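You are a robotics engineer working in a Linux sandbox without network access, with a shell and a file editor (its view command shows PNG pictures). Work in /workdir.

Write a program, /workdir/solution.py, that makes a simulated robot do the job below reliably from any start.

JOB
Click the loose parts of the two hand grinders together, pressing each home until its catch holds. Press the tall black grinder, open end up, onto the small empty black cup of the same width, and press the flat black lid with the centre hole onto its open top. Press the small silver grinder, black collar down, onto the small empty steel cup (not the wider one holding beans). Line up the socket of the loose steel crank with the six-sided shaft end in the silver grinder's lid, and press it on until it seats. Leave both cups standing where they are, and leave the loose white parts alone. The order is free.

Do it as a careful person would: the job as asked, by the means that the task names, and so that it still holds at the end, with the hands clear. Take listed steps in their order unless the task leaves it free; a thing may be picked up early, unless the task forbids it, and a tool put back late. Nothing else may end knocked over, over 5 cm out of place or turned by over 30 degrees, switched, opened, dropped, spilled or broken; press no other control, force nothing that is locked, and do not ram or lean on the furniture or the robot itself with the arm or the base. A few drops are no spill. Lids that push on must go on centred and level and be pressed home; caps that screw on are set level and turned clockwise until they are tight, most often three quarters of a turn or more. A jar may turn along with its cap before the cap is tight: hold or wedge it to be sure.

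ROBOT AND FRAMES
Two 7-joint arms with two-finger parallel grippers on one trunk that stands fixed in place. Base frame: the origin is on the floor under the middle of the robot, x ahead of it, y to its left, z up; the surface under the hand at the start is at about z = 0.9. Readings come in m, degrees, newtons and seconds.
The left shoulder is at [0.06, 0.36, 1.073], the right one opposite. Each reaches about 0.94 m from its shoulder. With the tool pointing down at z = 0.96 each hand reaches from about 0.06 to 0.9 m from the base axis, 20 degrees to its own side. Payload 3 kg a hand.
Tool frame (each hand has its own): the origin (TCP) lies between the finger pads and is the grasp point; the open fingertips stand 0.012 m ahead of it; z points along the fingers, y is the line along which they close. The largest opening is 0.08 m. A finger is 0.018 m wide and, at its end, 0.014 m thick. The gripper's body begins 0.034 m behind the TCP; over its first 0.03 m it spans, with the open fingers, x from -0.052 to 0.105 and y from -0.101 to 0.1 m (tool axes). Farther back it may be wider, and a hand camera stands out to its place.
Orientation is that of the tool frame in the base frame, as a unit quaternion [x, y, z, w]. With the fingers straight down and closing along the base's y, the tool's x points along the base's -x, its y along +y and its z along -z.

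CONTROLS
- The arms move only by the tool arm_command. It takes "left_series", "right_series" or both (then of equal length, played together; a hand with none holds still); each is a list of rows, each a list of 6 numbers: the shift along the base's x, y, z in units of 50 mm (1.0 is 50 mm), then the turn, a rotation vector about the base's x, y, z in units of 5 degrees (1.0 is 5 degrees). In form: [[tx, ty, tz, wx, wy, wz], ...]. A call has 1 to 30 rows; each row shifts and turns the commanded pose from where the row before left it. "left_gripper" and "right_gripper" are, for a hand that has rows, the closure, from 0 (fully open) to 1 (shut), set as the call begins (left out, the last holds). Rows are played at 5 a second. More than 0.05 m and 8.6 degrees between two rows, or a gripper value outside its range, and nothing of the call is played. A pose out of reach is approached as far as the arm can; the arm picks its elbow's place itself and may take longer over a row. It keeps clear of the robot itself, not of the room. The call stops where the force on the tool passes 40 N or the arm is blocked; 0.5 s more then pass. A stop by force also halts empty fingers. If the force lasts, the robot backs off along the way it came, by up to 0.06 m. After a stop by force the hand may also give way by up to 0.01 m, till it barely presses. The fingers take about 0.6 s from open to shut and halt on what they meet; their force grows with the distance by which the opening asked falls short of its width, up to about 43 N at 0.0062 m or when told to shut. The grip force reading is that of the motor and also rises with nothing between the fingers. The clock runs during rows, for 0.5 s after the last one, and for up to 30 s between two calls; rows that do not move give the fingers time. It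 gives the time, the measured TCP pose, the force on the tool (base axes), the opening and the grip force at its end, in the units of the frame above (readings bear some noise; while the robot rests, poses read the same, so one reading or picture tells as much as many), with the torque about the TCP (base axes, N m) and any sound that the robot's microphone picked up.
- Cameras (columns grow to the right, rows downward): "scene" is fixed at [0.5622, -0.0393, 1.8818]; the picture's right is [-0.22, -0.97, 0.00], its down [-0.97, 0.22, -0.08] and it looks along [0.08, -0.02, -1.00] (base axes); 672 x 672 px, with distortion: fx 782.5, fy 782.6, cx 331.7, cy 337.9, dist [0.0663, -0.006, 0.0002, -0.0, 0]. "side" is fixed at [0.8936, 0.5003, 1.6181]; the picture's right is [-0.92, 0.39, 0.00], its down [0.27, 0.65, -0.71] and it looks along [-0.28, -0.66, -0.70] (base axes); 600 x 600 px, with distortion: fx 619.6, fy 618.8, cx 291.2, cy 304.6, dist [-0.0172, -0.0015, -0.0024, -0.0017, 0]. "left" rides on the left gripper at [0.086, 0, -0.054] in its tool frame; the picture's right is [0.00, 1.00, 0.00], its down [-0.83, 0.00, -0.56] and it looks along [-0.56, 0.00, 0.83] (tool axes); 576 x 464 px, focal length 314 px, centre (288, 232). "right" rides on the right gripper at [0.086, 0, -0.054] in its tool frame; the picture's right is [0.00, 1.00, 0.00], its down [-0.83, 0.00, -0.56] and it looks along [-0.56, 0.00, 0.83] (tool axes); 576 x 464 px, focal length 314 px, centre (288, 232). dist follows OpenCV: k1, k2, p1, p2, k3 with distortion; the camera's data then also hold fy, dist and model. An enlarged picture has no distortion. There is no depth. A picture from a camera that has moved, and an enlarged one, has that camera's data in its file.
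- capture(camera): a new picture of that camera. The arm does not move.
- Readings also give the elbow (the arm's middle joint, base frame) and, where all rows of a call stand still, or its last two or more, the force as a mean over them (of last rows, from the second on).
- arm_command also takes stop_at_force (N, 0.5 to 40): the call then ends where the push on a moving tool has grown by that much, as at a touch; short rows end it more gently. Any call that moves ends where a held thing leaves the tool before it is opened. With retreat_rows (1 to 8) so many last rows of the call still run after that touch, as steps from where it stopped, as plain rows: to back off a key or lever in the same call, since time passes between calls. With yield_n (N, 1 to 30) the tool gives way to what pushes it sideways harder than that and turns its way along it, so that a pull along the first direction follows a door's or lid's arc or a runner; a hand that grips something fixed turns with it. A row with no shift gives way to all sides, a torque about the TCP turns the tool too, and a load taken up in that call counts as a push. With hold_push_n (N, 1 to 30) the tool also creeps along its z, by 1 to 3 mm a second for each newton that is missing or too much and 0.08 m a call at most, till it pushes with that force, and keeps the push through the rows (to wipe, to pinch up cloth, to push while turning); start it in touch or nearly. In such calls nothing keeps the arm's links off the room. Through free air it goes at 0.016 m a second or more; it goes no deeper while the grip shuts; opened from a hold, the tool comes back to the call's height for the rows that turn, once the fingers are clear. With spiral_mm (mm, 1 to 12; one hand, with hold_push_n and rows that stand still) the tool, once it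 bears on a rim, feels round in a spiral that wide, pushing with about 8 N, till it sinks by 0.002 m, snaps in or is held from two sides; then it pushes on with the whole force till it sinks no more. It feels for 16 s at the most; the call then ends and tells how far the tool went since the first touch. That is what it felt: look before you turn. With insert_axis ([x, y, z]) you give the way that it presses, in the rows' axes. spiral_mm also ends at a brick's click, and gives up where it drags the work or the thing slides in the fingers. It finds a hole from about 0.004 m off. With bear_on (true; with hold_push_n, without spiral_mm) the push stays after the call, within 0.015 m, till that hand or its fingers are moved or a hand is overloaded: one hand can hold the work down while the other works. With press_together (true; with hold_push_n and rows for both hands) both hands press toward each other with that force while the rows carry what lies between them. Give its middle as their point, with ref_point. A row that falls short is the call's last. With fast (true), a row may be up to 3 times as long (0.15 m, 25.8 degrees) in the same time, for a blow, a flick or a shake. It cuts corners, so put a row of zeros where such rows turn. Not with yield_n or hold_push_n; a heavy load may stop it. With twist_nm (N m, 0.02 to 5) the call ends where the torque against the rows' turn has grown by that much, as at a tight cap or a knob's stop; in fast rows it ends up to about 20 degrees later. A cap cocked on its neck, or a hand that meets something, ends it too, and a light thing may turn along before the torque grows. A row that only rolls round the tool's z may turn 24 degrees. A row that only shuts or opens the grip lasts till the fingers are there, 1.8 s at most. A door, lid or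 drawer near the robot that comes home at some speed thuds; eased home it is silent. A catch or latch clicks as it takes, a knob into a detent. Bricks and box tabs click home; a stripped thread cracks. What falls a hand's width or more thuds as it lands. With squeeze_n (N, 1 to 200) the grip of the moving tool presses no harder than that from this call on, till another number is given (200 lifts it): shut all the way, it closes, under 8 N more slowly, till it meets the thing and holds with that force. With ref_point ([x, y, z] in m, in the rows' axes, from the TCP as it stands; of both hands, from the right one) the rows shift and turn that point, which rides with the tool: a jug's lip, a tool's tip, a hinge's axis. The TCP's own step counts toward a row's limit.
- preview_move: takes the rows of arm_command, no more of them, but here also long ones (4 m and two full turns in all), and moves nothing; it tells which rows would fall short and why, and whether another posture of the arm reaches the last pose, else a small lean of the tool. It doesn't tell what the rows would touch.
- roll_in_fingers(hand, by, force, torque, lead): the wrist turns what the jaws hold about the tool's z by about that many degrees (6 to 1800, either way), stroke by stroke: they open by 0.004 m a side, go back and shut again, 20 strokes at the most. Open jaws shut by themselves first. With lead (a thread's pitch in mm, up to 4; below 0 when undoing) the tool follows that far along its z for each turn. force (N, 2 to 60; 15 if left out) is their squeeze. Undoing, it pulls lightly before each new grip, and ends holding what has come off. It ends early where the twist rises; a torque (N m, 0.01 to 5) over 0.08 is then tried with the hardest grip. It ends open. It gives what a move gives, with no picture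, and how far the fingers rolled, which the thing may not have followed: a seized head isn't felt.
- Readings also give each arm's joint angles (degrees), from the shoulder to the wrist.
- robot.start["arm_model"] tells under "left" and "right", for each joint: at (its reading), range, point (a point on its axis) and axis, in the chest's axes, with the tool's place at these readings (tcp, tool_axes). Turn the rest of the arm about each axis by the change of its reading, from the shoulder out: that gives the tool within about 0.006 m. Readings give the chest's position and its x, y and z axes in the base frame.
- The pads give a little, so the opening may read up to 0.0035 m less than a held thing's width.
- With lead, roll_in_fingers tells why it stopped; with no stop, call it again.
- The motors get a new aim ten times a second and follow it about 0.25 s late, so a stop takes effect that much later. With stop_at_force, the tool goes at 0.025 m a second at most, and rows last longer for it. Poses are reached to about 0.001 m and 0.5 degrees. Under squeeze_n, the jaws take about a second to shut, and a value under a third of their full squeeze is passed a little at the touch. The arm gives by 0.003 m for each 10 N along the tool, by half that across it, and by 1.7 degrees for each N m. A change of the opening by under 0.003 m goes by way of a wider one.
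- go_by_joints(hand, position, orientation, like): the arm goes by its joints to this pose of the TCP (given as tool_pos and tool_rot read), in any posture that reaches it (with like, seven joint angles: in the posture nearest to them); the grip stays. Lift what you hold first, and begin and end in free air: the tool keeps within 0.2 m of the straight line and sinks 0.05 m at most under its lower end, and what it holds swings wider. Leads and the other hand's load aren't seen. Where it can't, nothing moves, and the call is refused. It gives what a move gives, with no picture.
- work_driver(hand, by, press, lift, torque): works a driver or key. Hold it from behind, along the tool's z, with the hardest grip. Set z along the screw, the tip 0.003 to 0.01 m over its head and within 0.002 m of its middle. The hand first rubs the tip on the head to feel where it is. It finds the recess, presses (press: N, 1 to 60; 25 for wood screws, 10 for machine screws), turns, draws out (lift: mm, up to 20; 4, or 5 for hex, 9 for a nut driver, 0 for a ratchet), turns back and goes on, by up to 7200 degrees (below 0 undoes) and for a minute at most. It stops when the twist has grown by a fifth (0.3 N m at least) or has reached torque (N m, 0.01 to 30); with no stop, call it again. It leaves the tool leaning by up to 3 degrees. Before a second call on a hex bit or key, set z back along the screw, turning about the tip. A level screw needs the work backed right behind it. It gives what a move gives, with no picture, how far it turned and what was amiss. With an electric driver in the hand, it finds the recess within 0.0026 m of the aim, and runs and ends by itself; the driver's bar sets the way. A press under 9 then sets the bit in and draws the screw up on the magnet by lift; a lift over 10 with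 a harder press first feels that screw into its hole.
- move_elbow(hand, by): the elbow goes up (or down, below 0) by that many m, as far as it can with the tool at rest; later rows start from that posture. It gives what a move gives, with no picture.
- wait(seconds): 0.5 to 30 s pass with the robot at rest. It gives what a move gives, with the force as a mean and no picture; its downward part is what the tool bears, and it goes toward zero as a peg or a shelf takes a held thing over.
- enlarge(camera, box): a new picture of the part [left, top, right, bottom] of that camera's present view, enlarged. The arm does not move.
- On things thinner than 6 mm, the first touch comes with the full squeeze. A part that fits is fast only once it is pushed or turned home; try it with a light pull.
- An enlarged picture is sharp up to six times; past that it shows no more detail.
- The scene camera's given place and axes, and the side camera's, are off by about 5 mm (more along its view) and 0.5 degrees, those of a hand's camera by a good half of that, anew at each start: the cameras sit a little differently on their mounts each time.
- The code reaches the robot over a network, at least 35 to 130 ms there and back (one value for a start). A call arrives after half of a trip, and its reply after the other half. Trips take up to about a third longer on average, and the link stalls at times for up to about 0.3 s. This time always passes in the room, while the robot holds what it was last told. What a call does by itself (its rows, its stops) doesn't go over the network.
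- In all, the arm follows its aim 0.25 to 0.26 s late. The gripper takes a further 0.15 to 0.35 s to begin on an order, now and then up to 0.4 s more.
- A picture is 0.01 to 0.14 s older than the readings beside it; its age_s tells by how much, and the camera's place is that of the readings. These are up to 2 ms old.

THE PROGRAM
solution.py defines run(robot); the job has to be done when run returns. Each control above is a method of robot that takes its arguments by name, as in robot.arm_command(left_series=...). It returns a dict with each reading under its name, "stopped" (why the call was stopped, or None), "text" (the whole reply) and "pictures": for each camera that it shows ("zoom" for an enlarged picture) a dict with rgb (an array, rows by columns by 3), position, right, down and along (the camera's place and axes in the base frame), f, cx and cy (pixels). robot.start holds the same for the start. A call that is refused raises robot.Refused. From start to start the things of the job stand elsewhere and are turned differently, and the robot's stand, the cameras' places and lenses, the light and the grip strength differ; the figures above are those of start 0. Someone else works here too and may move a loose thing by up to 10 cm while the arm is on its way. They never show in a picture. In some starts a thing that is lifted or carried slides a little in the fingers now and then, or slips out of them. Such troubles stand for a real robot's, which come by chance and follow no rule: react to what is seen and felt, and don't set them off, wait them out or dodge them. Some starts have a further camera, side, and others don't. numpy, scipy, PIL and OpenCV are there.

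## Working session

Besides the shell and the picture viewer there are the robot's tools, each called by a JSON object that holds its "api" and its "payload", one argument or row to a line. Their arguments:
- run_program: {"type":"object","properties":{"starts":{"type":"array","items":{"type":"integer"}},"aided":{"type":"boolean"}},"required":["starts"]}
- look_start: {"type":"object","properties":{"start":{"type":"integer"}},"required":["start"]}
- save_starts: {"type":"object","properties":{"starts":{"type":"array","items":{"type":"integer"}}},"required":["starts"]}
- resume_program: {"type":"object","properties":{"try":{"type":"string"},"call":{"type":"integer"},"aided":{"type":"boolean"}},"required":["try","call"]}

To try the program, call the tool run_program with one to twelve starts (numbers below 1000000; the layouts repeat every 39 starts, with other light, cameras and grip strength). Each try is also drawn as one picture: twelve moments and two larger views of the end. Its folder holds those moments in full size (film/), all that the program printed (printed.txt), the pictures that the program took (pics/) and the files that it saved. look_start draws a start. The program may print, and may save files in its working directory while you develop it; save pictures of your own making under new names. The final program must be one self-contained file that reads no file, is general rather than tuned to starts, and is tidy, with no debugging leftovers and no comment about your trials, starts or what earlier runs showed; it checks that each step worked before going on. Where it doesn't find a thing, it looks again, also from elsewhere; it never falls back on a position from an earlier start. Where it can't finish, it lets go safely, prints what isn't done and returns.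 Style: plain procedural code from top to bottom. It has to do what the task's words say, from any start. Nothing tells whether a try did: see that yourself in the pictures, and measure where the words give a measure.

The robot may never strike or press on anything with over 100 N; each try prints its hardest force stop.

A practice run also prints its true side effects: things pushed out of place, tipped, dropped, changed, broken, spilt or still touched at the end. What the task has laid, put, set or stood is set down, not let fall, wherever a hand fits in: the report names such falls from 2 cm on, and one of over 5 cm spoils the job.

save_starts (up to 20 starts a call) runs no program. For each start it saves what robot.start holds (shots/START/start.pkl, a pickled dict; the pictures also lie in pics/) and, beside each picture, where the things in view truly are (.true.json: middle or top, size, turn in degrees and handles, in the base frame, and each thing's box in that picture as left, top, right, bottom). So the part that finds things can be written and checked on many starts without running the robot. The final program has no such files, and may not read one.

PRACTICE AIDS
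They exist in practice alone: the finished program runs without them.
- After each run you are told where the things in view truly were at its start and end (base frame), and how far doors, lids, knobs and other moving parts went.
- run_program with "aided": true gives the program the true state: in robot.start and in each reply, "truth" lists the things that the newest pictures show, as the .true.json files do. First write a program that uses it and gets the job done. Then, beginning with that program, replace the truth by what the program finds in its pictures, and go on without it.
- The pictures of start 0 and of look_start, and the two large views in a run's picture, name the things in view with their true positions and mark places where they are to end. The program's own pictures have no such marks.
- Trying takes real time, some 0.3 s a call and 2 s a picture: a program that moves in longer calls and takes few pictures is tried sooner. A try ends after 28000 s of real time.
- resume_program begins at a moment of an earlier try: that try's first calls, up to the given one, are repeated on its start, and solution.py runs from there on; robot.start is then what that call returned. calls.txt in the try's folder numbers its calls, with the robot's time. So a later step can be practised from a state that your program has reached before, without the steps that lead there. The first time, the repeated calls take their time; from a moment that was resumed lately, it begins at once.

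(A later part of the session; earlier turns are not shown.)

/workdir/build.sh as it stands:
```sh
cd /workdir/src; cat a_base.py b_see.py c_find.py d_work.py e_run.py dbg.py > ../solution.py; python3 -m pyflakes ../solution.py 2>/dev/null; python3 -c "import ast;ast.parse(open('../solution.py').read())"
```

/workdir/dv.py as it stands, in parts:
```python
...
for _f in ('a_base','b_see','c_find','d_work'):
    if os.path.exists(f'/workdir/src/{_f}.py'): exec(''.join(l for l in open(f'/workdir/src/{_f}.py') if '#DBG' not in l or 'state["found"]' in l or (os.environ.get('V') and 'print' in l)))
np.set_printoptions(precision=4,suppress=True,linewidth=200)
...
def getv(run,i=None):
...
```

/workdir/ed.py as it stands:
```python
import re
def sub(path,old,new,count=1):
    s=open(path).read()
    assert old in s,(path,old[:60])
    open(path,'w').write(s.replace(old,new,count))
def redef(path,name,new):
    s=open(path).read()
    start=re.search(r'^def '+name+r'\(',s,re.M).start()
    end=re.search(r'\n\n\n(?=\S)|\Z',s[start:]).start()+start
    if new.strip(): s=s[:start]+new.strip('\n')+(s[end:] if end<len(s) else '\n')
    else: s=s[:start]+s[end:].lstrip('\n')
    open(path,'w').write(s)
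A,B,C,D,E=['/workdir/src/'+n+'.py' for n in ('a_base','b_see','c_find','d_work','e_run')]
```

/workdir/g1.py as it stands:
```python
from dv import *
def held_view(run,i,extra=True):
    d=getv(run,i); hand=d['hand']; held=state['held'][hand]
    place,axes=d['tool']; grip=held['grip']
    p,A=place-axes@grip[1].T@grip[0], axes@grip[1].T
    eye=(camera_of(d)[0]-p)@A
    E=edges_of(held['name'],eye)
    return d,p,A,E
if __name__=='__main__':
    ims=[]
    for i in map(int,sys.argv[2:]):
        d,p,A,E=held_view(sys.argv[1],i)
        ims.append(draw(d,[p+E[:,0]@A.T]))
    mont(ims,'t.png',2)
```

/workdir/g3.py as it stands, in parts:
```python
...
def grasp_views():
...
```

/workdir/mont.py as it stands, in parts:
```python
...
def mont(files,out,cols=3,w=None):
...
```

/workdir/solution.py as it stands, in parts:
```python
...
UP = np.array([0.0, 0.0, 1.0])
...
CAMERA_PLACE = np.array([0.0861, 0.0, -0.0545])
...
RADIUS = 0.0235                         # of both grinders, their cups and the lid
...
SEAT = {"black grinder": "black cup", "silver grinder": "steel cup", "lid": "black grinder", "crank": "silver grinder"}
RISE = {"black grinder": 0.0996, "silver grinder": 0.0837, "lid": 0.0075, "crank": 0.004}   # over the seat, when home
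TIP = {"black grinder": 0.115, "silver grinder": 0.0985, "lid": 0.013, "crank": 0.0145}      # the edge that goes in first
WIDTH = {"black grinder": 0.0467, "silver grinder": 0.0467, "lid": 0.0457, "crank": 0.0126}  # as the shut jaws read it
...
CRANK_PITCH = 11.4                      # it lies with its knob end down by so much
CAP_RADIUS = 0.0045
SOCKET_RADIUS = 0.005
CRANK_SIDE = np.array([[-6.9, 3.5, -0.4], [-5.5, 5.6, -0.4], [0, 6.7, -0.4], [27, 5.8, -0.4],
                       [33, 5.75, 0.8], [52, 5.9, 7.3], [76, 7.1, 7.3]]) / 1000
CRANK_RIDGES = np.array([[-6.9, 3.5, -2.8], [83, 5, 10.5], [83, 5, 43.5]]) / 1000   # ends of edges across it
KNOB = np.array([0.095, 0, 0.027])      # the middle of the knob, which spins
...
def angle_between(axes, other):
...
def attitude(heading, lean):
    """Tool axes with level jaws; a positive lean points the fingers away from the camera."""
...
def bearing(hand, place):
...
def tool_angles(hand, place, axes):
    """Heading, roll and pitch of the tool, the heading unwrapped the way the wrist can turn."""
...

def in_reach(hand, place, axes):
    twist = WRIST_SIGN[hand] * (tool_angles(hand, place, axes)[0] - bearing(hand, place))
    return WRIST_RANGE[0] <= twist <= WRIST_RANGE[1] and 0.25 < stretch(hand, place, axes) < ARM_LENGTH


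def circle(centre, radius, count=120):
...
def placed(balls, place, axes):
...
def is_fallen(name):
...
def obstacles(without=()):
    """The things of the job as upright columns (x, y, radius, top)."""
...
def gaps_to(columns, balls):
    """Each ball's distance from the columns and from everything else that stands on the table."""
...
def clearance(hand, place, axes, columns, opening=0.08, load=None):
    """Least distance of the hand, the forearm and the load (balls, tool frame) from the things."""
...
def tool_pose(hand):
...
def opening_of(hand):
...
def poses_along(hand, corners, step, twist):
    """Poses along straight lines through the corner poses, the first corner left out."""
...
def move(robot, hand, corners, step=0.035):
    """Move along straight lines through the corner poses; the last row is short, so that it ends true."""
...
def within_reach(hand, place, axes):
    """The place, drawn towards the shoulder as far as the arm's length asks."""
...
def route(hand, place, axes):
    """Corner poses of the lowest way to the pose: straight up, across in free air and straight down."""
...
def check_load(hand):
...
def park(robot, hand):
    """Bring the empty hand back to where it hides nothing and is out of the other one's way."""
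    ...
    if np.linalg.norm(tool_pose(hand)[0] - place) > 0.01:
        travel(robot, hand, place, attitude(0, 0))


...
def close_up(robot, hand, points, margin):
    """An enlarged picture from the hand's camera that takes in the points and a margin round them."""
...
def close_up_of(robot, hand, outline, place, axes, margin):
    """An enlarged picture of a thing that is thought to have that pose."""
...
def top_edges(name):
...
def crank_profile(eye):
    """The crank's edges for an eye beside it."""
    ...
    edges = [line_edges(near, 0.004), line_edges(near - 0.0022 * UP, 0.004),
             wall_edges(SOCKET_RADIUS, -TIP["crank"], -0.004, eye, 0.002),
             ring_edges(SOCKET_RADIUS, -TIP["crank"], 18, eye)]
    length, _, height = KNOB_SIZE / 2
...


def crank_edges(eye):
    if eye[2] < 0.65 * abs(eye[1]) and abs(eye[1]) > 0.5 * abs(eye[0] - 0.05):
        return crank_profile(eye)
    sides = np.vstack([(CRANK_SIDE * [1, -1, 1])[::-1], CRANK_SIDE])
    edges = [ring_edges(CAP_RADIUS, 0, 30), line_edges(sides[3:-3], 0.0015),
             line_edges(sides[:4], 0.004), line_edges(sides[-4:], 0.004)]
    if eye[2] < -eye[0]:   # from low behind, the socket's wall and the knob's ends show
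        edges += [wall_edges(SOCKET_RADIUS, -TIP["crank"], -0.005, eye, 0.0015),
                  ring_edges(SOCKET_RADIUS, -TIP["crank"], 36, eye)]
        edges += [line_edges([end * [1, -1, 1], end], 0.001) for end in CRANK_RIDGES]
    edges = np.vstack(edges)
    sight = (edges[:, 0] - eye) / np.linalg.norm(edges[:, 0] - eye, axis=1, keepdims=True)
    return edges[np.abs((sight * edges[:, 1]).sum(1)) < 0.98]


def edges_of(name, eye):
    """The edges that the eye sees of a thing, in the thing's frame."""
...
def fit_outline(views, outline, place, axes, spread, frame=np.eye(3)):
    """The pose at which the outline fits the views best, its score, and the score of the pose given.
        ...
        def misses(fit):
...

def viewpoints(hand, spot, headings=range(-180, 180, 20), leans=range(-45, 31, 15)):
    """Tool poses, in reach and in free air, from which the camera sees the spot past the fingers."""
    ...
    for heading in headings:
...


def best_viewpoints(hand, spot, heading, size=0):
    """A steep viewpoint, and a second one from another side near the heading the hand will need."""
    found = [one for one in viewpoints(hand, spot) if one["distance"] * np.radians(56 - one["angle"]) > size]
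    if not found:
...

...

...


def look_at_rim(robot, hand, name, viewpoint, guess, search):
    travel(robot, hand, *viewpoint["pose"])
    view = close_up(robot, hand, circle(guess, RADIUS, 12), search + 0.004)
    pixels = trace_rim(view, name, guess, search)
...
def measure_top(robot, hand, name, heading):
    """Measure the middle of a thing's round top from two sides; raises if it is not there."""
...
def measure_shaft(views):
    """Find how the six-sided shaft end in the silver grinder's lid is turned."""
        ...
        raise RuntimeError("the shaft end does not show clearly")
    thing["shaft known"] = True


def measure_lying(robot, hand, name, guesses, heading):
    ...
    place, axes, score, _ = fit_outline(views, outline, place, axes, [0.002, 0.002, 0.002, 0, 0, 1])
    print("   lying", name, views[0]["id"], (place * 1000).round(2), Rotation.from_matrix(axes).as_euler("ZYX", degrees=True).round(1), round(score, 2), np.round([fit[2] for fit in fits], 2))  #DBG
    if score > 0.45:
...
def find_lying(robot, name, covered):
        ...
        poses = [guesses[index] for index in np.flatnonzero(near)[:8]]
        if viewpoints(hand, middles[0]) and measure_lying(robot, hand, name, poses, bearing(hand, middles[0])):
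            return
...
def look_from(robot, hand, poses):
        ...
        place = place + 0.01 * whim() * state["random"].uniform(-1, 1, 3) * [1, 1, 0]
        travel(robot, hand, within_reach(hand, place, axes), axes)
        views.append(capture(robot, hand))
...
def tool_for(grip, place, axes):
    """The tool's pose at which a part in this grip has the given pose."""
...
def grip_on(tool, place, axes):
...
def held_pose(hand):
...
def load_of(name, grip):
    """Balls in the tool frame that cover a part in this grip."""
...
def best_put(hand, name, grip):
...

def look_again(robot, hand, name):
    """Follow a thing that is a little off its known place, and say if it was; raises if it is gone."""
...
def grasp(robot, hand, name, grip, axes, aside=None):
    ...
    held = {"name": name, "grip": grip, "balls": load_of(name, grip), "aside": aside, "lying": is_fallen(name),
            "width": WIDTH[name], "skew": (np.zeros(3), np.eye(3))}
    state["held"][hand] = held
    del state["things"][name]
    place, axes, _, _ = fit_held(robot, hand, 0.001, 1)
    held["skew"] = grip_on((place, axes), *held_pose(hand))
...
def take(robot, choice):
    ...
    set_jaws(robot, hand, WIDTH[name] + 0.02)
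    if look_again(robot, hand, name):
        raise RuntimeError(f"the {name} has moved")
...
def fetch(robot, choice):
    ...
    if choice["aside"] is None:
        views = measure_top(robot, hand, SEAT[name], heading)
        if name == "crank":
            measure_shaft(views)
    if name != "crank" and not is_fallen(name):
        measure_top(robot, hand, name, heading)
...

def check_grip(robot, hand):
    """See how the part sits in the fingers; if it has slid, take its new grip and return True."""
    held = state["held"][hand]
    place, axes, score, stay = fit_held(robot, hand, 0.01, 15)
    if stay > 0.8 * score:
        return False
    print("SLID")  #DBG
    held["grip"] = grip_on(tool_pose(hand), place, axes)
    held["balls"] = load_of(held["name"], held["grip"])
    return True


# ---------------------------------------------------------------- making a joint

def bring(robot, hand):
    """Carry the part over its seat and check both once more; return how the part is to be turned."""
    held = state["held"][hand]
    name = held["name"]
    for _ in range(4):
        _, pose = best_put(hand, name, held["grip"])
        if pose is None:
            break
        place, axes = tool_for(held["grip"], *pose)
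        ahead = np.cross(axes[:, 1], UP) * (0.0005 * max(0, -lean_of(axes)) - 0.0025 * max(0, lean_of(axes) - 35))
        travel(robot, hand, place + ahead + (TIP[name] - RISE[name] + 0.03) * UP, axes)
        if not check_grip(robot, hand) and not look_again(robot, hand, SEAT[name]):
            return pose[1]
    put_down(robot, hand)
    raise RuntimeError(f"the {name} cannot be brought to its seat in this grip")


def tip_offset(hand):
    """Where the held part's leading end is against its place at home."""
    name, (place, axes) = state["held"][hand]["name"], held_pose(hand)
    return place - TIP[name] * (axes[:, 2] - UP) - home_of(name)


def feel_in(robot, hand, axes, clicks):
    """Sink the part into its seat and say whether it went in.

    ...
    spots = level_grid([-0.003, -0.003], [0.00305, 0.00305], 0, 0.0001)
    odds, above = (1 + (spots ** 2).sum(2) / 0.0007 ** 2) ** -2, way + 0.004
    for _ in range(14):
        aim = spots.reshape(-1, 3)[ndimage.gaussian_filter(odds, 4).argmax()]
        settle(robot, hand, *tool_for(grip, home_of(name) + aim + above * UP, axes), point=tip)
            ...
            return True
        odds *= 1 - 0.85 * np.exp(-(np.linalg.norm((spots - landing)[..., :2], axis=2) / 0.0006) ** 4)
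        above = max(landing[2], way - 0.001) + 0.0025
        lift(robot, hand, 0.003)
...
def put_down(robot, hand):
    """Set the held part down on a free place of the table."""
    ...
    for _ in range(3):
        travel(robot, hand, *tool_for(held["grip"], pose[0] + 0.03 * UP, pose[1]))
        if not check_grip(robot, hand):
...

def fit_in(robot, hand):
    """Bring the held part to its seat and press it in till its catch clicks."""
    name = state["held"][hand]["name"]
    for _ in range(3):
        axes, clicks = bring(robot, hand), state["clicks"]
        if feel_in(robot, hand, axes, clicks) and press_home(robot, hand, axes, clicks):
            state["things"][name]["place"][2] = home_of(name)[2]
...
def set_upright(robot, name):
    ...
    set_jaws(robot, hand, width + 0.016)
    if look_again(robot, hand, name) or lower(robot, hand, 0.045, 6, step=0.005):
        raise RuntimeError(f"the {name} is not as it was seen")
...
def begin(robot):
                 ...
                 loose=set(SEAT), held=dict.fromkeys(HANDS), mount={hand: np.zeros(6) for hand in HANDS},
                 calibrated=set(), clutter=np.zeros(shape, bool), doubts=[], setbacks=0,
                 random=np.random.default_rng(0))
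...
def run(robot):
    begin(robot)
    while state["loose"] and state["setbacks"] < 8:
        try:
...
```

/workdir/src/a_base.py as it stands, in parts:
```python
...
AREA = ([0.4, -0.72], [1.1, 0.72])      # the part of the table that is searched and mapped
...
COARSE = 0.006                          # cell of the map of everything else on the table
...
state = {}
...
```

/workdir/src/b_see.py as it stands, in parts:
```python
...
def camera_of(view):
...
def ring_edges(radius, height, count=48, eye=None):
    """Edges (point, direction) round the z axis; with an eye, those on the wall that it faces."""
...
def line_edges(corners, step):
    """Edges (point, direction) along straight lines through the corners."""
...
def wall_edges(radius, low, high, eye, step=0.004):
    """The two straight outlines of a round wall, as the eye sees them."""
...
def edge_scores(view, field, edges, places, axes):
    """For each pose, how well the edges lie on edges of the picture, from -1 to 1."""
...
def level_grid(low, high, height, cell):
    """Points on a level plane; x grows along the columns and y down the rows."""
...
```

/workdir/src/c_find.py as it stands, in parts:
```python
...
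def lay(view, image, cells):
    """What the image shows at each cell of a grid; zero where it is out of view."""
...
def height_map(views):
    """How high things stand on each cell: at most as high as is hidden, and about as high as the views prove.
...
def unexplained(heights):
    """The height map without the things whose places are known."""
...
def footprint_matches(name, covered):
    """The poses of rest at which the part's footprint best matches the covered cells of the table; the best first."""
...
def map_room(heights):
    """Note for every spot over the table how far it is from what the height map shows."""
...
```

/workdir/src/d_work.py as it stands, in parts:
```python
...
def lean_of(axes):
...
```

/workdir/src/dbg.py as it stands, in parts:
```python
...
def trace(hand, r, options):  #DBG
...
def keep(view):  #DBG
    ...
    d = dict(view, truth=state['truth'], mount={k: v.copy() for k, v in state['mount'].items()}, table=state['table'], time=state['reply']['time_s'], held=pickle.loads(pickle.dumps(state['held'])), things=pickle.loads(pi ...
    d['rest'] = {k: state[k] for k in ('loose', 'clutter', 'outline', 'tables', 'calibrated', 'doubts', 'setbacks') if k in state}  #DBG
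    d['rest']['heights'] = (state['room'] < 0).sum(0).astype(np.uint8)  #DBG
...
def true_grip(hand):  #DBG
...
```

```bash
cd /workdir && cat > g6.py <<'E'
from dv import *
from g1 import held_view
from g3 import grasp_views
from scipy.optimize import minimize
P0=dict(tip=14.5,rs=5.0,rc=4.5,zc=0,xb=-6.9,zt=-0.4,zb=-2.8,xb2=-6.9,yc=5.6,xc=-5.5,y16=6.17,y27=5.8,y33=5.75,z33=0.8,y52=5.9,z52=7.3,y76=7.1)
def model(q,eye):
    m=lambda *a: np.array(a,float)/1000
    E={}
    E['cap']=ring_edges(q['rc']/1000,q['zc']/1000,40)
    back=m([q['xc'],-q['yc'],q['zt']],[q['xb'],-3.5,q['zt']],[q['xb'],3.5,q['zt']],[q['xc'],q['yc'],q['zt']])
    E['back']=np.vstack([line_edges(back[i:i+2],np.linalg.norm(back[i+1]-back[i])/n) for i,n in enumerate((2,8,2))])
    S=m([16,q['y16'],q['zt']],[27,q['y27'],q['zt']],[33,q['y33'],q['z33']],[52,q['y52'],q['z52']],[76,q['y76'],q['z52']])
    for i,n in enumerate((5,2,6,6)): E[f'side{i}']=np.vstack([line_edges(S[i:i+2]*[1,s,1],np.linalg.norm(S[i+1]-S[i])/n) for s in (1,-1)])
    if eye[2]<-1.4*eye[0]:
        E['wall']=wall_edges(q['rs']/1000,-0.0135,-0.0085,eye,0.0007)
        R=ring_edges(q['rs']/1000,-q['tip']/1000,48); E['tip']=R[R[:,0,0]<-0.15*q['rs']/1000]
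        E['low']=line_edges(m([q['xb2'],-3.5,q['zb']],[q['xb2'],3.5,q['zb']]),0.001)
    return E
V=[]
for g in grasp_views():
    for n,i in enumerate(g[1:3]):
        d,p,A,E=held_view(g[0],i); eye=(camera_of(d)[0]-p)@A
        if g[0].endswith('5') and i in (190,217): continue
        lean=lean_of(state['held'][d['hand']]['grip'][1])
        f=cv2.GaussianBlur(d['edges'],(0,0),0.3+float(sys.argv[1])/1000*d['f']/np.linalg.norm(eye))
        pl,ax=camera_of(d)
        v={k:d[k] for k in ('f','cx','cy')}; v.update(hand=None,position=pl,right=ax[:,0],down=ax[:,1],along=ax[:,2])
        V.append(dict(v=v,f=f,p=p,A=A,eye=eye,lean=lean,n=n,x=np.zeros(4),id=(g[0],i)))
def pose(o,X):
    X=np.atleast_2d(X)
    return o['p']+(X[:,:3]/1000)@o['A'].T, o['A']@Rotation.from_euler('y',X[:,3:],degrees=True).as_matrix()
def sc(o,E,X): return edge_scores(o['v'],o['f'],E,*pose(o,X))
def fitview(o,q,sx=0.3):
    E=np.vstack(list(model(q,o['eye']).values())); rng=np.random.default_rng(0)
    sig=np.array([sx,0.2,0.6,0.4 if o['n']==0 else 1.0])
    w=lambda X: sc(o,E,X)-0.004*((X/sig)**2).sum(1)
    X=rng.normal(0,1,(500,4))*sig*1.5
    for k in range(10):
        b=X[np.argsort(-w(X))[:12]]; a,c,e=b[rng.integers(0,12,(3,80))]
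        X=np.vstack([b,a+0.7*(c-e)+rng.normal(0,0.02,(80,4))])
    o['x']=b[0]; return sc(o,E,b[0])[0]
def total(q): return np.mean([sc(o,np.vstack(list(model(q,o['eye']).values())),o['x'])[0] for o in V])
q=dict(P0)
for it in range(6):
    print(it,np.mean([fitview(o,q) for o in V]).round(4),np.mean([o['x'] for o in V],0).round(2),np.std([o['x'] for o in V],0).round(2),flush=True)
    for k in q:
        if k=='zc': continue
        c=[q[k]+s for s in (-0.15,-0.05,0,0.05,0.15)]
        q[k]=round(c[np.argmax([total({**q,k:x})-0.002*(x-P0[k])**2 for x in c])],2)
print(q)
for k in model(q,np.array([-1,0,0.1])): print(k,np.mean([sc(o,model(q,o['eye'])[k],o['x'])[0] for o in V if k in model(q,o['eye'])]).round(2),end='; ')
print()
for n in (0,1):
    W=[o for o in V if o['n']==n]; [fitview(o,q,5) for o in W]
    print('free x',n,np.array([o['x'][0] for o in W]).round(1))
    print('pitch ',n,np.array([o['x'][3] for o in W]).round(1))
E
python3 g6.py 0.15 > g6a.txt & python3 g6.py 0.0 > g6b.txt; wait; cat g6a.txt g6b.txt
```

```text
0 0.3962 [ 0.12  0.02 -0.11 -0.06] [0.21 0.09 0.44 0.43]
1 0.4287 [ 0.18  0.02 -0.09 -0.19] [0.12 0.08 0.45 0.29]
2 0.4447 [ 0.12  0.02 -0.1  -0.16] [0.11 0.08 0.45 0.27]
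3 0.4497 [ 0.04  0.02 -0.09 -0.06] [0.11 0.08 0.46 0.28]
4 0.4505 [ 0.02  0.02 -0.09 -0.01] [0.11 0.08 0.45 0.34]
5 0.4507 [ 0.01  0.02 -0.09 -0.  ] [0.11 0.08 0.45 0.32]
{'tip': 14.0, 'rs': 4.95, 'rc': 4.35, 'zc': 0, 'xb': -6.8, 'zt': -0.35, 'zb': -2.3, 'xb2': -6.75, 'yc': 5.45, 'xc': -5.65, 'y16': 6.32, 'y27': 5.95, 'y33': 5.8, 'z33': 0.85, 'y52': 6.0, 'z52': 7.15, 'y76': 7.25}
cap 0.41; back 0.5; side0 0.54; side1 0.54; side2 0.5; side3 0.35; wall 0.5; tip 0.49; low 0.32; 
free x 0 [ 0.4  0.5  0.6  0.2 -0.8 -0.  -0.3 -0.6 -1.1 -1.2 -0.  -0.1  0.2  0.   0.4  0.5 -0.1 -0.4 -0.1  0.2 -0.4 -0.2 -0.4  0.7 -0.1  0.5 -0.2 -0.1 -0.1  0.4 -0.2]
pitch  0 [ 0.  -0.1 -0.1 -0.1 -0.5 -0.  -0.2 -0.5 -0.5 -0.3 -0.2 -0.1 -0.1 -0.1 -0.1  0.  -0.1 -0.2 -0.1 -0.2 -0.2 -0.2 -0.1 -0.2 -0.   0.3  0.1  0.1  0.  -0.1 -0.2]
free x 1 [ 0.   0.1 -0.1 -0.8  0.2  0.4  0.5  0.5  0.4  0.1 -0.2  0.8  0.6  0.1  0.2  0.3  0.2]
pitch  1 [-0.  -0.2 -0.4  0.7  0.5  0.3  0.9  0.5  0.8 -0.1 -0.2  0.4 -0.   0.5  0.6 -0.2 -0.2]
0 0.5148 [ 0.27  0.03 -0.18 -0.05] [0.43 0.09 0.49 0.8 ]
1 0.5538 [ 0.45  0.03 -0.26 -0.14] [0.41 0.09 0.51 0.64]
2 0.6 [ 0.51  0.03 -0.32 -0.26] [0.26 0.08 0.51 0.46]
3 0.6245 [ 0.27  0.03 -0.2  -0.23] [0.3  0.08 0.55 0.38]
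4 0.6282 [ 0.2   0.03 -0.17 -0.23] [0.28 0.08 0.56 0.36]
5 0.6291 [ 0.14  0.03 -0.15 -0.19] [0.28 0.08 0.55 0.35]
{'tip': 14.05, 'rs': 4.95, 'rc': 4.35, 'zc': 0, 'xb': -6.85, 'zt': -0.4, 'zb': -2.4, 'xb2': -6.7, 'yc': 5.5, 'xc': -5.7, 'y16': 6.32, 'y27': 5.9, 'y33': 5.8, 'z33': 0.7, 'y52': 6.0, 'z52': 7.3, 'y76': 7.3}
cap 0.66; back 0.55; side0 0.64; side1 0.64; side2 0.59; side3 0.4; wall 0.77; tip 0.74; low 0.5; 
free x 0 [ 0.6  0.2  0.2  0.  -1.1 -0.3 -0.6 -0.8 -1.3 -1.4  0.1 -0.   0.4  0.3  0.5  0.4 -0.1 -0.3 -0.2  0.5 -0.1  0.2 -0.2  0.9 -0.1  0.2  0.1 -0.2  0.3  0.4 -0.4]
pitch  0 [ 0.3 -0.4 -0.5 -0.1 -0.5 -0.1 -0.2 -0.4 -0.4 -0.4 -0.2 -0.6 -0.3 -0.  -0.3  0.2  0.1 -0.4 -0.3 -0.1 -0.2  0.3 -0.1  0.3 -0.2 -0.4  0.3  0.2  0.2 -0.3 -0.3]
free x 1 [ 0.2 -0.3 -0.5 -1.3  0.6  0.6  0.5  0.4  0.2  0.4 -0.3  0.8  1.   0.5  0.4  0.4  0.1]
pitch  1 [ 0.  -0.8 -0.5 -0.1  0.6 -0.2 -0.1 -0.   0.1  0.2  0.1  0.1  1.1  0.5  0.6 -0.2  0. ]
```

```bash
cd /workdir && cat > g7.py <<'E'
from dv import *
def restore(run,i):
    d=getv(run,i); state.update(d['rest']); state.setdefault('random',np.random.default_rng(0)); map_room(d['rest']['heights']*COARSE); return d
def survey_views(run,last):
    V=[]; i=last
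    while True:
        d=getv(run,i)
        if d['f']>900 or (V and V[0]['hand'] is None and d['hand'] is not None): break
        V.insert(0,d); i-=1
        if i==0: break
    return V
def mapim(H,k=4,top=0.25):
    return cv2.resize(cv2.applyColorMap((np.clip(H/top,0,1)**0.6*255).astype(np.uint8),cv2.COLORMAP_TURBO),None,fx=k,fy=k,interpolation=cv2.INTER_NEAREST).transpose(1,0,2)[::-1,::-1].copy()
if __name__=='__main__':
    run,nxt=sys.argv[1],int(sys.argv[2])
    V=survey_views(run,nxt-1); d=restore(run,nxt); print([v['id'] for v in V],list(state['things']))
    V=[v for v in map(with_masks,V) if v]
    H=height_map(V); U=unexplained(H)
    cells=level_grid(*AREA,0.91,0.0015)
    top=[lay(v,v['rgb'][:,:,::-1].copy(),cells).transpose(1,0,2)[::-1,::-1] for v in V if v['hand'] is None][0]
    mont([top,mapim(H),mapim(U*~state['clutter']),mapim(state['clutter']*0.1)],'t.png',2,640)
    for n in ('black grinder',):
        for p,a in footprint_matches(n,((U>0)&~state['clutter']).astype(np.float32))[:5]: print(n,p,a[:,2])
E
python3 g7.py 024_start2 64
```

```text
[54, 55, 56, 57, 58, 59, 60, 61, 62, 63] ['black cup', 'lid', 'steel cup', 'silver grinder']
black grinder [0.844  0.192  0.9234] [0.5   0.866 0.   ]
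black grinder [0.784  0.09   0.9234] [-0.5   -0.866  0.   ]
black grinder [0.826  0.084  0.9234] [ 0.1045 -0.9945  0.    ]
black grinder [0.76   0.126  0.9234] [-0.9135 -0.4067  0.    ]
```

View /workdir/t.png

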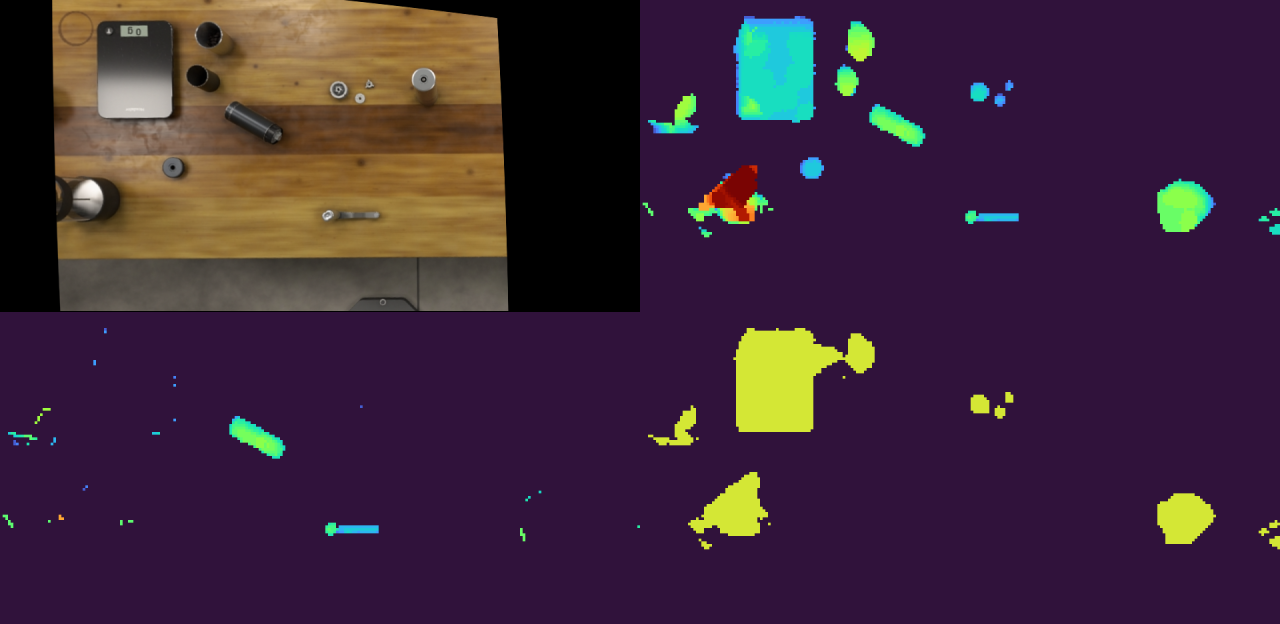

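```bash
cd /workdir && cp -r src src_old3 && cat > e1.py <<'EOF'
from ed import *
# ---- crank model
sub(A,'''CAP_RADIUS = 0.0045
SOCKET_RADIUS = 0.005
CRANK_SIDE = np.array([[-6.9, 3.5, -0.4], [-5.5, 5.6, -0.4], [0, 6.7, -0.4], [27, 5.8, -0.4],
                       [33, 5.75, 0.8], [52, 5.9, 7.3], [76, 7.1, 7.3]]) / 1000
CRANK_RIDGES = np.array([[-6.9, 3.5, -2.8], [83, 5, 10.5], [83, 5, 43.5]]) / 1000   # ends of edges across it''',
'''CAP_RADIUS = 0.00435
SOCKET_RADIUS = 0.00495
SOCKET_END = 0.014                      # where the socket's wall ends, short of its bevel
CRANK_SIDE = np.array([[-6.8, 3.5, -0.35], [-5.65, 5.45, -0.35], [0, 6.7, -0.35], [27, 5.95, -0.35],
                       [33, 5.8, 0.85], [52, 6, 7.2], [76, 7.25, 7.2]]) / 1000
CRANK_RIDGES = np.array([[-6.75, 3.5, -2.3], [83, 5, 10.5], [83, 5, 43.5]]) / 1000   # ends of edges across it''')
sub(B,'''             wall_edges(SOCKET_RADIUS, -TIP["crank"], -0.004, eye, 0.002),
             ring_edges(SOCKET_RADIUS, -TIP["crank"], 18, eye)]''','''             wall_edges(SOCKET_RADIUS, -SOCKET_END, -0.004, eye, 0.002),
             ring_edges(SOCKET_RADIUS, -SOCKET_END, 18, eye)]''')
redef(B,'crank_edges','''
def crank_edges(eye):
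    if eye[2] < 0.65 * abs(eye[1]) and abs(eye[1]) > 0.5 * abs(eye[0] - 0.05):
        return crank_profile(eye)
    sides = np.vstack([(CRANK_SIDE * [1, -1, 1])[::-1], CRANK_SIDE])
    edges = [ring_edges(CAP_RADIUS, 0, 40), line_edges(sides[5:-5], 0.001), line_edges(sides[:6], 0.003),
             line_edges(sides[-6:], 0.003)]
    if eye[2] < -1.4 * eye[0]:   # from behind, the socket shows under the head, and from lower still the knob's ends
        edges += [wall_edges(SOCKET_RADIUS, 0.0005 - SOCKET_END, -0.0085, eye, 0.0007),
                  ring_edges(SOCKET_RADIUS, -SOCKET_END, 48, eye)]
        edges += [line_edges([end * [1, -1, 1], end], 0.001) for end in CRANK_RIDGES[:1 + 2 * (eye[2] < -0.3 * eye[0])]]
    edges = np.vstack(edges)
    sight = (edges[:, 0] - eye) / np.linalg.norm(edges[:, 0] - eye, axis=1, keepdims=True)
    return edges[np.abs((sight * edges[:, 1]).sum(1)) < 0.98]
''')
# ---- reach memory, loose travel, carry
sub(A,'''def in_reach(hand, place, axes):
''','''def in_reach(hand, place, axes):
    for other, spot, other_axes in state["unreached"]:
        if other == hand and np.linalg.norm(spot - place) < 0.06 and np.trace(axes.T @ other_axes) > 2.88:
            return False
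''')
redef(A,'travel','''
def travel(robot, hand, place, axes, exact=True):
    """Go to a pose over the things on the table; raises if the hand does not get there, and remembers that."""
    for _ in range(2):
        stopped = move(robot, hand, route(hand, place, axes), step=0.02 if state["held"][hand] else 0.035)
        check_load(hand)
        if stopped:
            raise RuntimeError(f"the {hand} hand was stopped on its way: {stopped}")
        now, now_axes = tool_pose(hand)
        if np.linalg.norm(now - place) < 0.005 and angle_between(now_axes, axes) < 2:
            return
        state["aim"][hand] = now, now_axes
    state["unreached"].append((hand, place, axes))
    if exact:
        raise RuntimeError(f"the {hand} hand did not reach its place")


def carry(robot, hand, place, axes):
    """Travel with a load, keeping it low over the table as far as the way is free."""
    (start, start_axes), columns, free = state["aim"][hand], obstacles(), []
    for pose in poses_along(hand, [(start, start_axes), (np.r_[place[:2], start[2]], start_axes)], 0.01, 7):
        if not in_reach(hand, *pose) or clearance(hand, *pose, columns, opening_of(hand), state["held"][hand]["balls"]) < 0.03:
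            break
        free.append(pose)
    if len(free) > 2:
        move(robot, hand, free[-1:], step=0.015)
        check_load(hand)
    travel(robot, hand, place, axes)
''')
sub(A,"        travel(robot, hand, place, attitude(0, 0))","        travel(robot, hand, place, attitude(0, 0), exact=False)")
sub(E,"doubts=[], setbacks=0,","doubts=[], unreached=[], setbacks=0,")
sub(E,'state["setbacks"] < 8','state["setbacks"] < 20')
# ---- viewpoints
redef(B,'viewpoints','''
def viewpoints(hand, spot, size=0):
    """Tool poses, in reach and in free air, from which the camera sees past the fingers to a thing of that size."""
    columns, held, found = obstacles(), state["held"][hand], []
    sights = [(0.15, 44), (0.17, 34), (0.2, 20), (0.24, 36)] if not held else [(0.17, 34), (0.2, 20), (0.22, 12)]
    for distance, angle in sights:
        sight = np.array([-np.sin(np.radians(angle)), 0, np.cos(np.radians(angle))])
        if distance * np.radians(56 - angle) < size or (held and hides(held["balls"], sight)):
            continue
        for axes in [attitude(bearing(hand, spot) + heading, lean)
                     for heading in range(-180, 180, 20) for lean in range(-45, 31, 15)]:
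            along = axes @ sight
            place = spot - distance * along - axes @ CAMERA_PLACE
            if -along[2] < 0.6 or not in_reach(hand, place, axes):
                continue
            line = np.c_[spot + 0.01 * UP - np.linspace(0.05 + size, distance, 8)[:, None] * along, np.full(8, 0.024)]
            load = placed(held["balls"], place, axes) if held else np.zeros((0, 4))
            if (clearance(hand, place, axes, columns, load=held and held["balls"]) > 0.02
                    and gaps_to(columns, line).min() > 0 and (load[:, 2] - load[:, 3] > state["table"] + 0.02).all()):
                found.append({"pose": (place, axes), "sight": along, "distance": distance, "angle": angle,
                              "slant": np.degrees(np.arccos(min(1, -along[2]))), "angles": tool_angles(hand, place, axes)})
    return found


def hides(balls, sight):
    """Whether the balls, in the tool frame, cover what the hand's camera sees in that direction."""
    centres = balls[:, :3] - CAMERA_PLACE
    distances = np.linalg.norm(centres, axis=1)
    return (np.arccos(centres @ sight / distances) < balls[:, 3] / distances + 0.13).any()
''')
sub(B,'''    found = [one for one in viewpoints(hand, spot) if one["distance"] * np.radians(56 - one["angle"]) > size]''','''    found = viewpoints(hand, spot, size)''')
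sub(B,'''    travel(robot, hand, *viewpoint["pose"])
    view = close_up(robot, hand, circle''','''    travel(robot, hand, *viewpoint["pose"], exact=False)
    view = close_up(robot, hand, circle''')
sub(B,'''        travel(robot, hand, *viewpoint["pose"])
        views.append''','''        travel(robot, hand, *viewpoint["pose"], exact=False)
        views.append''')
sub(C,"travel(robot, hand, within_reach(hand, place, axes), axes)","travel(robot, hand, within_reach(hand, place, axes), axes, exact=False)")
sub(C,"if viewpoints(hand, middles[0]) and","if viewpoints(hand, middles[0], 0.05) and")
sub(B,'''Rotation.from_matrix(axes).as_euler("ZYX", degrees=True).round(1), round(score, 2), np.round([fit[2] for fit in fits], 2))''','''(np.degrees(np.arctan2(*axes[1::-1, 0 if name == "crank" else 2])).round(1), axes[2].round(1).tolist()), round(score, 2), np.round(sorted(fit[2] for fit in fits)[::-1][:7], 2))''')
# ---- seat and grip checks
redef(D,'look_again','''
def has_moved(robot, hand, name):
    """Whether a new picture shows the thing off its known place; raises if it is gone."""
    thing = state["things"][name]

    def outline(eye):
        if name in state["loose"]:
            return edges_of(name, eye)
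        return np.vstack([top_edges(name), wall_edges(RADIUS, -0.012, 0, eye)])

    view = close_up_of(robot, hand, outline, thing["place"], thing["axes"], 0.012)
    place, axes, score, stay = fit_outline([view], outline, thing["place"], thing["axes"],
                                           [0.012, 0.012, 0, 0, 0, 6 * (name == "crank" or is_fallen(name))])
    print("   again", name, view["id"], ((place - thing["place"]) * 1000).round(2), round(angle_between(axes, thing["axes"]), 1), round(score, 2), round(stay, 2))  #DBG
    shift = np.linalg.norm(place - thing["place"])
    return score < 0.2 or (shift > (0.003 if name in state["loose"] else 0.0013) and stay < 0.6 * score)


def measure_seat(robot, hand, name, heading):
    views = measure_top(robot, hand, SEAT[name], heading)
    if name == "crank":
        measure_shaft(views)
''')
sub(D,'"""Whether a new picture shows the thing off its known place; raises if it is gone."""','"""Whether a new picture shows the thing off its known place, or does not show it."""')
sub(D,"if look_again(robot, hand, name):","if has_moved(robot, hand, name):")
sub(D,"if look_again(robot, hand, name) or lower","if has_moved(robot, hand, name) or lower")
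sub(D,'''        views = measure_top(robot, hand, SEAT[name], heading)
        if name == "crank":
            measure_shaft(views)
    if name != "crank" and''','''        measure_seat(robot, hand, name, heading)
    if name != "crank" and''')
sub(B,'''    thing["shaft known"] = True
''','')
redef(D,'fit_held','''
def fit_held(robot, hand, spread):
    """Fit the held part's outline, skewed as the camera saw it when it was taken, to a new picture."""
    held = state["held"][hand]
    (place, axes), (skew_place, skew_axes) = held_pose(hand), held["skew"]

    def outline(eye):
        edges = edges_of(held["name"], eye)
        if held["name"] == "crank":   # the pads cover the sides of its head
            edges = edges[(np.abs(edges[:, 0, 1]) < 0.0058) | (edges[:, 0, 0] > 0.016)]
        return edges @ skew_axes.T + [skew_place, np.zeros(3)]

    view = close_up_of(robot, hand, outline, place, axes, min(spread[2], 0.02) + 0.002)
    fit = fit_outline([view], outline, place, axes, spread, axes)
    slide = fit[0] - TIP[held["name"]] * fit[1][:, 2] - place + TIP[held["name"]] * axes[:, 2]  #DBG
    print("   grip", held["name"], view["id"], "tip", (slide @ axes * 1000).round(2), "turn", Rotation.from_matrix(axes.T @ fit[1]).as_rotvec(degrees=True).round(1), round(fit[2], 2), round(fit[3], 2), true_grip(hand))  #DBG
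    return fit
''')
redef(D,'check_grip','''
def check_grip(robot, hand):
    """See how the part sits in the fingers and take note; say whether it has slid by much.

    A part slides up or down and swings about the pads, but hardly shifts across them.
    """
    held, before = state["held"][hand], held_pose(hand)
    spread = [0.007, 0.0003, 0.035, 0.2, 25, 0.2] if "grinder" in held["name"] else [0.0006, 0.0003, 0.006, 0.2, 15, 0.2]
    place, axes, score, stay = fit_held(robot, hand, spread)
    held["sure"] = score > 0.35
    if stay > 0.88 * score or not held["sure"]:
        return False
    print("SLID")  #DBG
    held["grip"] = grip_on(tool_pose(hand), place, axes)
    held["balls"] = load_of(held["name"], held["grip"])
    return np.linalg.norm(place - before[0]) > 0.003 or angle_between(axes, before[1]) > 3
''')
sub(D,"fit_held(robot, hand, 0.001, 1)",'fit_held(robot, hand, [0.0006 if name == "crank" else 0.001, 0.0003, 0.001, 0.2, 0.7, 0.2])')
redef(D,'bring','''
def bring(robot, hand):
    """Carry the part over its seat and check both once more; return how the part is to be turned."""
    held = state["held"][hand]
    name = held["name"]
    for _ in range(4):
        _, pose = best_put(hand, name, held["grip"])
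        if pose is None:
            break
        place, axes = tool_for(held["grip"], *pose)
        ahead = np.cross(axes[:, 1], UP) * (0.0005 * max(0, -lean_of(axes)) - 0.0025 * max(0, lean_of(axes) - 35))
        carry(robot, hand, place + ahead + (TIP[name] - RISE[name] + 0.03) * UP, axes)
        slid = check_grip(robot, hand)
        if not held["sure"] or ("grinder" in name and held["grip"][0][2] > 0.003):
            break
        if slid:
            continue
        if held["seat checked"] or not has_moved(robot, hand, SEAT[name]):
            held["seat checked"] = False
            return pose[1]
        measure_seat(robot, hand, name, tool_angles(hand, place, axes)[0])
        held["seat checked"] = True
    put_down(robot, hand)
    raise RuntimeError(f"the {name} cannot be brought to its seat in this grip")
''')
sub(D,'''"width": WIDTH[name], "skew": (np.zeros(3), np.eye(3))}''','''"width": WIDTH[name], "skew": (np.zeros(3), np.eye(3)), "seat checked": False}''')
sub(D,'''def feel_in(robot, hand, axes, clicks):''','''def feel_in(robot, hand, axes, clicks, misses):''')
sub(D,'''    odds, above = (1 + (spots ** 2).sum(2) / 0.0007 ** 2) ** -2, way + 0.004
    for _ in range(14):
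''','''    above = way + 0.004
    for _ in range(5):
        odds = (1 + (spots ** 2).sum(2) / 0.0007 ** 2) ** -2
        for miss in misses:
            odds *= 1 - 0.85 * np.exp(-(np.linalg.norm((spots - miss)[..., :2], axis=2) / 0.0006) ** 4)
''')
sub(D,'''        odds *= 1 - 0.85 * np.exp(-(np.linalg.norm((spots - landing)[..., :2], axis=2) / 0.0006) ** 4)
        above =''','''        misses.append(landing)
        above =''')
sub(D,'''    name = state["held"][hand]["name"]
    for _ in range(3):
        axes, clicks = bring(robot, hand), state["clicks"]
        if feel_in(robot, hand, axes, clicks) and''','''    name, misses = state["held"][hand]["name"], []
    for _ in range(5):
        axes, clicks = bring(robot, hand), state["clicks"]
        if feel_in(robot, hand, axes, clicks, misses) and''')
sub(D,'''        travel(robot, hand, *tool_for(held["grip"], pose[0] + 0.03 * UP, pose[1]))''','''        carry(robot, hand, *tool_for(held["grip"], pose[0] + 0.03 * UP, pose[1]))''')
sub(E,'''        fit_in(robot, hand)
    elif hand:''','''        measure_seat(robot, hand, state["held"][hand]["name"], tool_angles(hand, *tool_pose(hand))[0])
        fit_in(robot, hand)
    elif hand:''')
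sub('/workdir/src/dbg.py',"'doubts', 'setbacks')","'doubts', 'setbacks', 'unreached')")
EOF
python3 e1.py && sh build.sh && python3 -m pyflakes solution.py 2>/dev/null | head; grep -n "look_again\|shaft known" src/[a-e]_*.py
```

```text
(no output)
```

```bash
cd /workdir && sed -i "s/(os.environ.get('V') and 'print' in l)/(os.environ.get('V') and ('print' in l or 'slide =' in l))/" dv.py && time python3 g8.py 'runs/024_start[123578]'
```

```text
start1 black  L 30 | 32 -0.4  -0.1  0.4d 0.68 0.58  | 33  0.6 -26.6  0.4d 0.65 0.11S | 34 -0.1  -0.2  0.3d 0.73 0.71  | 35 -0.4  -3.0  0.3d 0.73 0.20S
start1 silver L  5 | 57 -0.3   0.5  0.3d 0.62 0.43  | 58  0.1   0.1 -0.1d 0.70 0.67 
start1 crank  L  0 | 65  0.2   0.1 -0.1d 0.56 0.43 
start1 crank  L -5 | 85  0.4   0.7  0.6d 0.57 0.27 
start1 crank  L  5 |154 -0.0   0.9  0.2d 0.69 0.38 
start2 silver L 30 | 25 -0.2   0.3  0.0d 0.53 0.35  | 26 -0.1   0.3 -0.4d 0.58 0.53 
start2 black  L 35 | 53  0.1  -0.1  0.1d 0.65 0.52 
start2 crank  L 30 | 71  0.3   0.6 -1.0d 0.47 0.29 
start2 crank  L-19 |100 -0.0   0.1  0.5d 0.37 0.26  |101  0.1   0.5 -1.5d 0.51 0.38S
start2 crank  L-25 |107 -0.4   0.6  0.3d 0.43 0.36  |108 -1.0   1.4  1.1d 0.52 0.48  |110 -1.7  -1.5  4.5d 0.49 0.13S |111 -1.4   0.9  2.8d 0.49 0.42S
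start2 crank  L 30 |132 -0.3   0.2 -0.6d 0.58 0.48 
start2 crank  L 35 |152 -0.7  -0.3 -0.4d 0.54 0.33 
start2 crank  L 35 |172 -0.5  -0.1 -0.3d 0.54 0.37  |173 -0.6  -0.2  1.5d 0.58 0.50S |175 -0.1  -0.1  0.2d 0.58 0.53  |176  0.0  -0.1  0.2d 0.58 0.51S
start3 black  L 15 | 32  0.6  -0.1  0.0d 0.68 0.50  | 33  0.1  -1.0  0.9d 0.74 0.66 
start3 lid    L-20 | 40 -0.1  -0.3 -0.1d 0.67 0.32  | 41  0.0   0.0 -0.2d 0.66 0.65 
start3 silver L -0 | 48 -0.4   0.4  0.4d 0.63 0.48  | 49  0.2   0.2 -0.2d 0.71 0.66 
start3 crank  L -0 | 56  0.0  -0.7 -0.0d 0.69 0.33  | 57  0.1  -0.3  0.7d 0.68 0.65  | 58  0.2  -0.3  0.7d 0.68 0.66  | 60 -0.1  -0.1  0.8d 0.69 0.66 
start3 crank  L -0 | 82 -0.1  -0.4 -0.3d 0.74 0.39 
start3 crank  L -0 |100 -0.1  -0.1  0.3d 0.57 0.56  |101  0.6  -0.4 -0.1d 0.67 0.61  |102  0.4  -0.2  0.1d 0.65 0.60  |104 -0.8  -0.1  2.2d 0.72 0.44S
start3 crank  L -0 |128 -0.0   0.1 -0.0d 0.69 0.65  |129  0.6  -0.4 -0.3d 0.67 0.63  |130 -0.1   0.0  0.1d 0.71 0.70  |132 -1.2  -0.2  3.1d 0.71 0.34S
start3 crank  L  0 |156  0.3  -0.1  0.1d 0.65 0.45  |157 -0.0  -0.1  0.8d 0.68 0.65  |159 -2.5  -1.3  4.8d 0.52 0.21S |160 -0.8   0.4  0.4d 0.65 0.58 
start3 crank  L  0 |183  0.1  -0.2  0.2d 0.59 0.58  |184  0.1  -0.1  0.2d 0.64 0.60 
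start5 black  L 10 | 32  0.6   0.0  0.1d 0.70 0.45  | 33  0.1  -1.6  1.3d 0.69 0.58S
start5 lid    L-35 | 40 -0.3   0.5 -0.1d 0.78 0.61  | 41 -0.5  -1.8 -1.1d 0.74 0.18S | 42 -0.1   0.3  0.3d 0.74 0.73 
start5 silver L 10 | 49  0.1   0.5  0.1d 0.58 0.39  | 50 -0.0  -0.1  0.2d 0.63 0.59 
start5 crank  L 15 | 57 -0.2  -0.3 -0.2d 0.62 0.20  | 58  0.4  -0.2  0.3d 0.65 0.63  | 59  0.0  -0.1  0.2d 0.65 0.63  | 61 -2.5  -0.4  9.1d 0.62 0.17S
start5 crank  L 10 | 85 -0.3  -0.6 -0.1d 0.72 0.35  | 86  0.2  -0.1 -0.2d 0.70 0.69  | 87  0.2  -0.1 -0.1d 0.70 0.70  | 89  0.0  -0.0  0.7d 0.71 0.66 
start5 crank  L 15 |112 -0.2   0.3 -0.2d 0.71 0.50 
start5 crank  L 10 |143  0.1  -0.3 -0.0d 0.70 0.49  |144  0.4  -0.3  0.5d 0.66 0.63  |145  0.2  -0.1 -0.4d 0.71 0.70  |147 -2.2  -0.6  7.5d 0.71 0.20S
start5 crank  L 15 |171 -0.3  -0.1 -0.4d 0.71 0.40 
start5 crank  L 15 |189 -0.1  -0.2 -0.2d 0.70 0.33  |190 -0.8  -0.2  2.7d 0.69 0.39S |191 -0.0  -0.0  0.3d 0.69 0.69  |193  0.1  -0.3  0.9d 0.72 0.62S
start5 crank  L 15 |216 -0.3  -0.6  0.0d 0.71 0.30  |217 -0.9  -0.1  5.0d 0.70 0.35S |218  0.1  -0.1  1.0d 0.64 0.63  |220 -1.4   0.1  4.1d 0.63 0.19S
start7 black  L 30 | 32  0.4  -0.2  0.4d 0.76 0.60  | 33 -0.2  -0.1  0.4d 0.76 0.75 
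start7 silver L  5 | 40  0.4   0.2  0.2d 0.63 0.36  | 41 -0.1  -0.3  0.3d 0.68 0.63 
start7 lid    L-20 | 48 -0.5  -0.3 -0.2d 0.67 0.16  | 49 -0.3  -2.3  1.8d 0.65 0.16S | 50  0.0   0.0  0.0d 0.64 0.64 
start7 crank  L -5 | 57 -0.1  -0.6  0.7d 0.60 0.37 
start7 crank  L-15 | 75 -0.0  -0.6  0.4d 0.42 0.21 
start7 crank  L-15 | 93 -0.1  -0.4  0.2d 0.47 0.26 
start7 crank  L-25 |111 -0.1  -0.0  0.1d 0.47 0.43  |112 -0.2  -0.1  1.2d 0.55 0.51 
start8 black  L 10 | 32  0.6  -0.8  0.2d 0.69 0.53  | 33  0.2  -1.0  0.7d 0.72 0.65 
start8 lid    L-35 | 40 -0.5   0.1 -0.2d 0.76 0.25  | 41  0.0   0.0 -0.2d 0.74 0.74 
start8 silver L  5 | 48 -0.2   0.7  0.2d 0.63 0.39  | 49  0.2  -0.1  0.0d 0.69 0.65 
start8 crank  L 10 | 56  0.2  -0.4 -0.1d 0.72 0.53  | 57  0.1  -0.2  0.0d 0.74 0.69  | 58  0.1  -0.2 -0.0d 0.73 0.68  | 60 -0.0  -0.2  0.9d 0.73 0.70 
start8 crank  L 10 | 82 -0.1   0.5 -0.3d 0.73 0.44  | 83 -0.1   0.0  0.2d 0.75 0.73 
real	0m26.297s
user	0m44.506s
sys	0m3.070s
```

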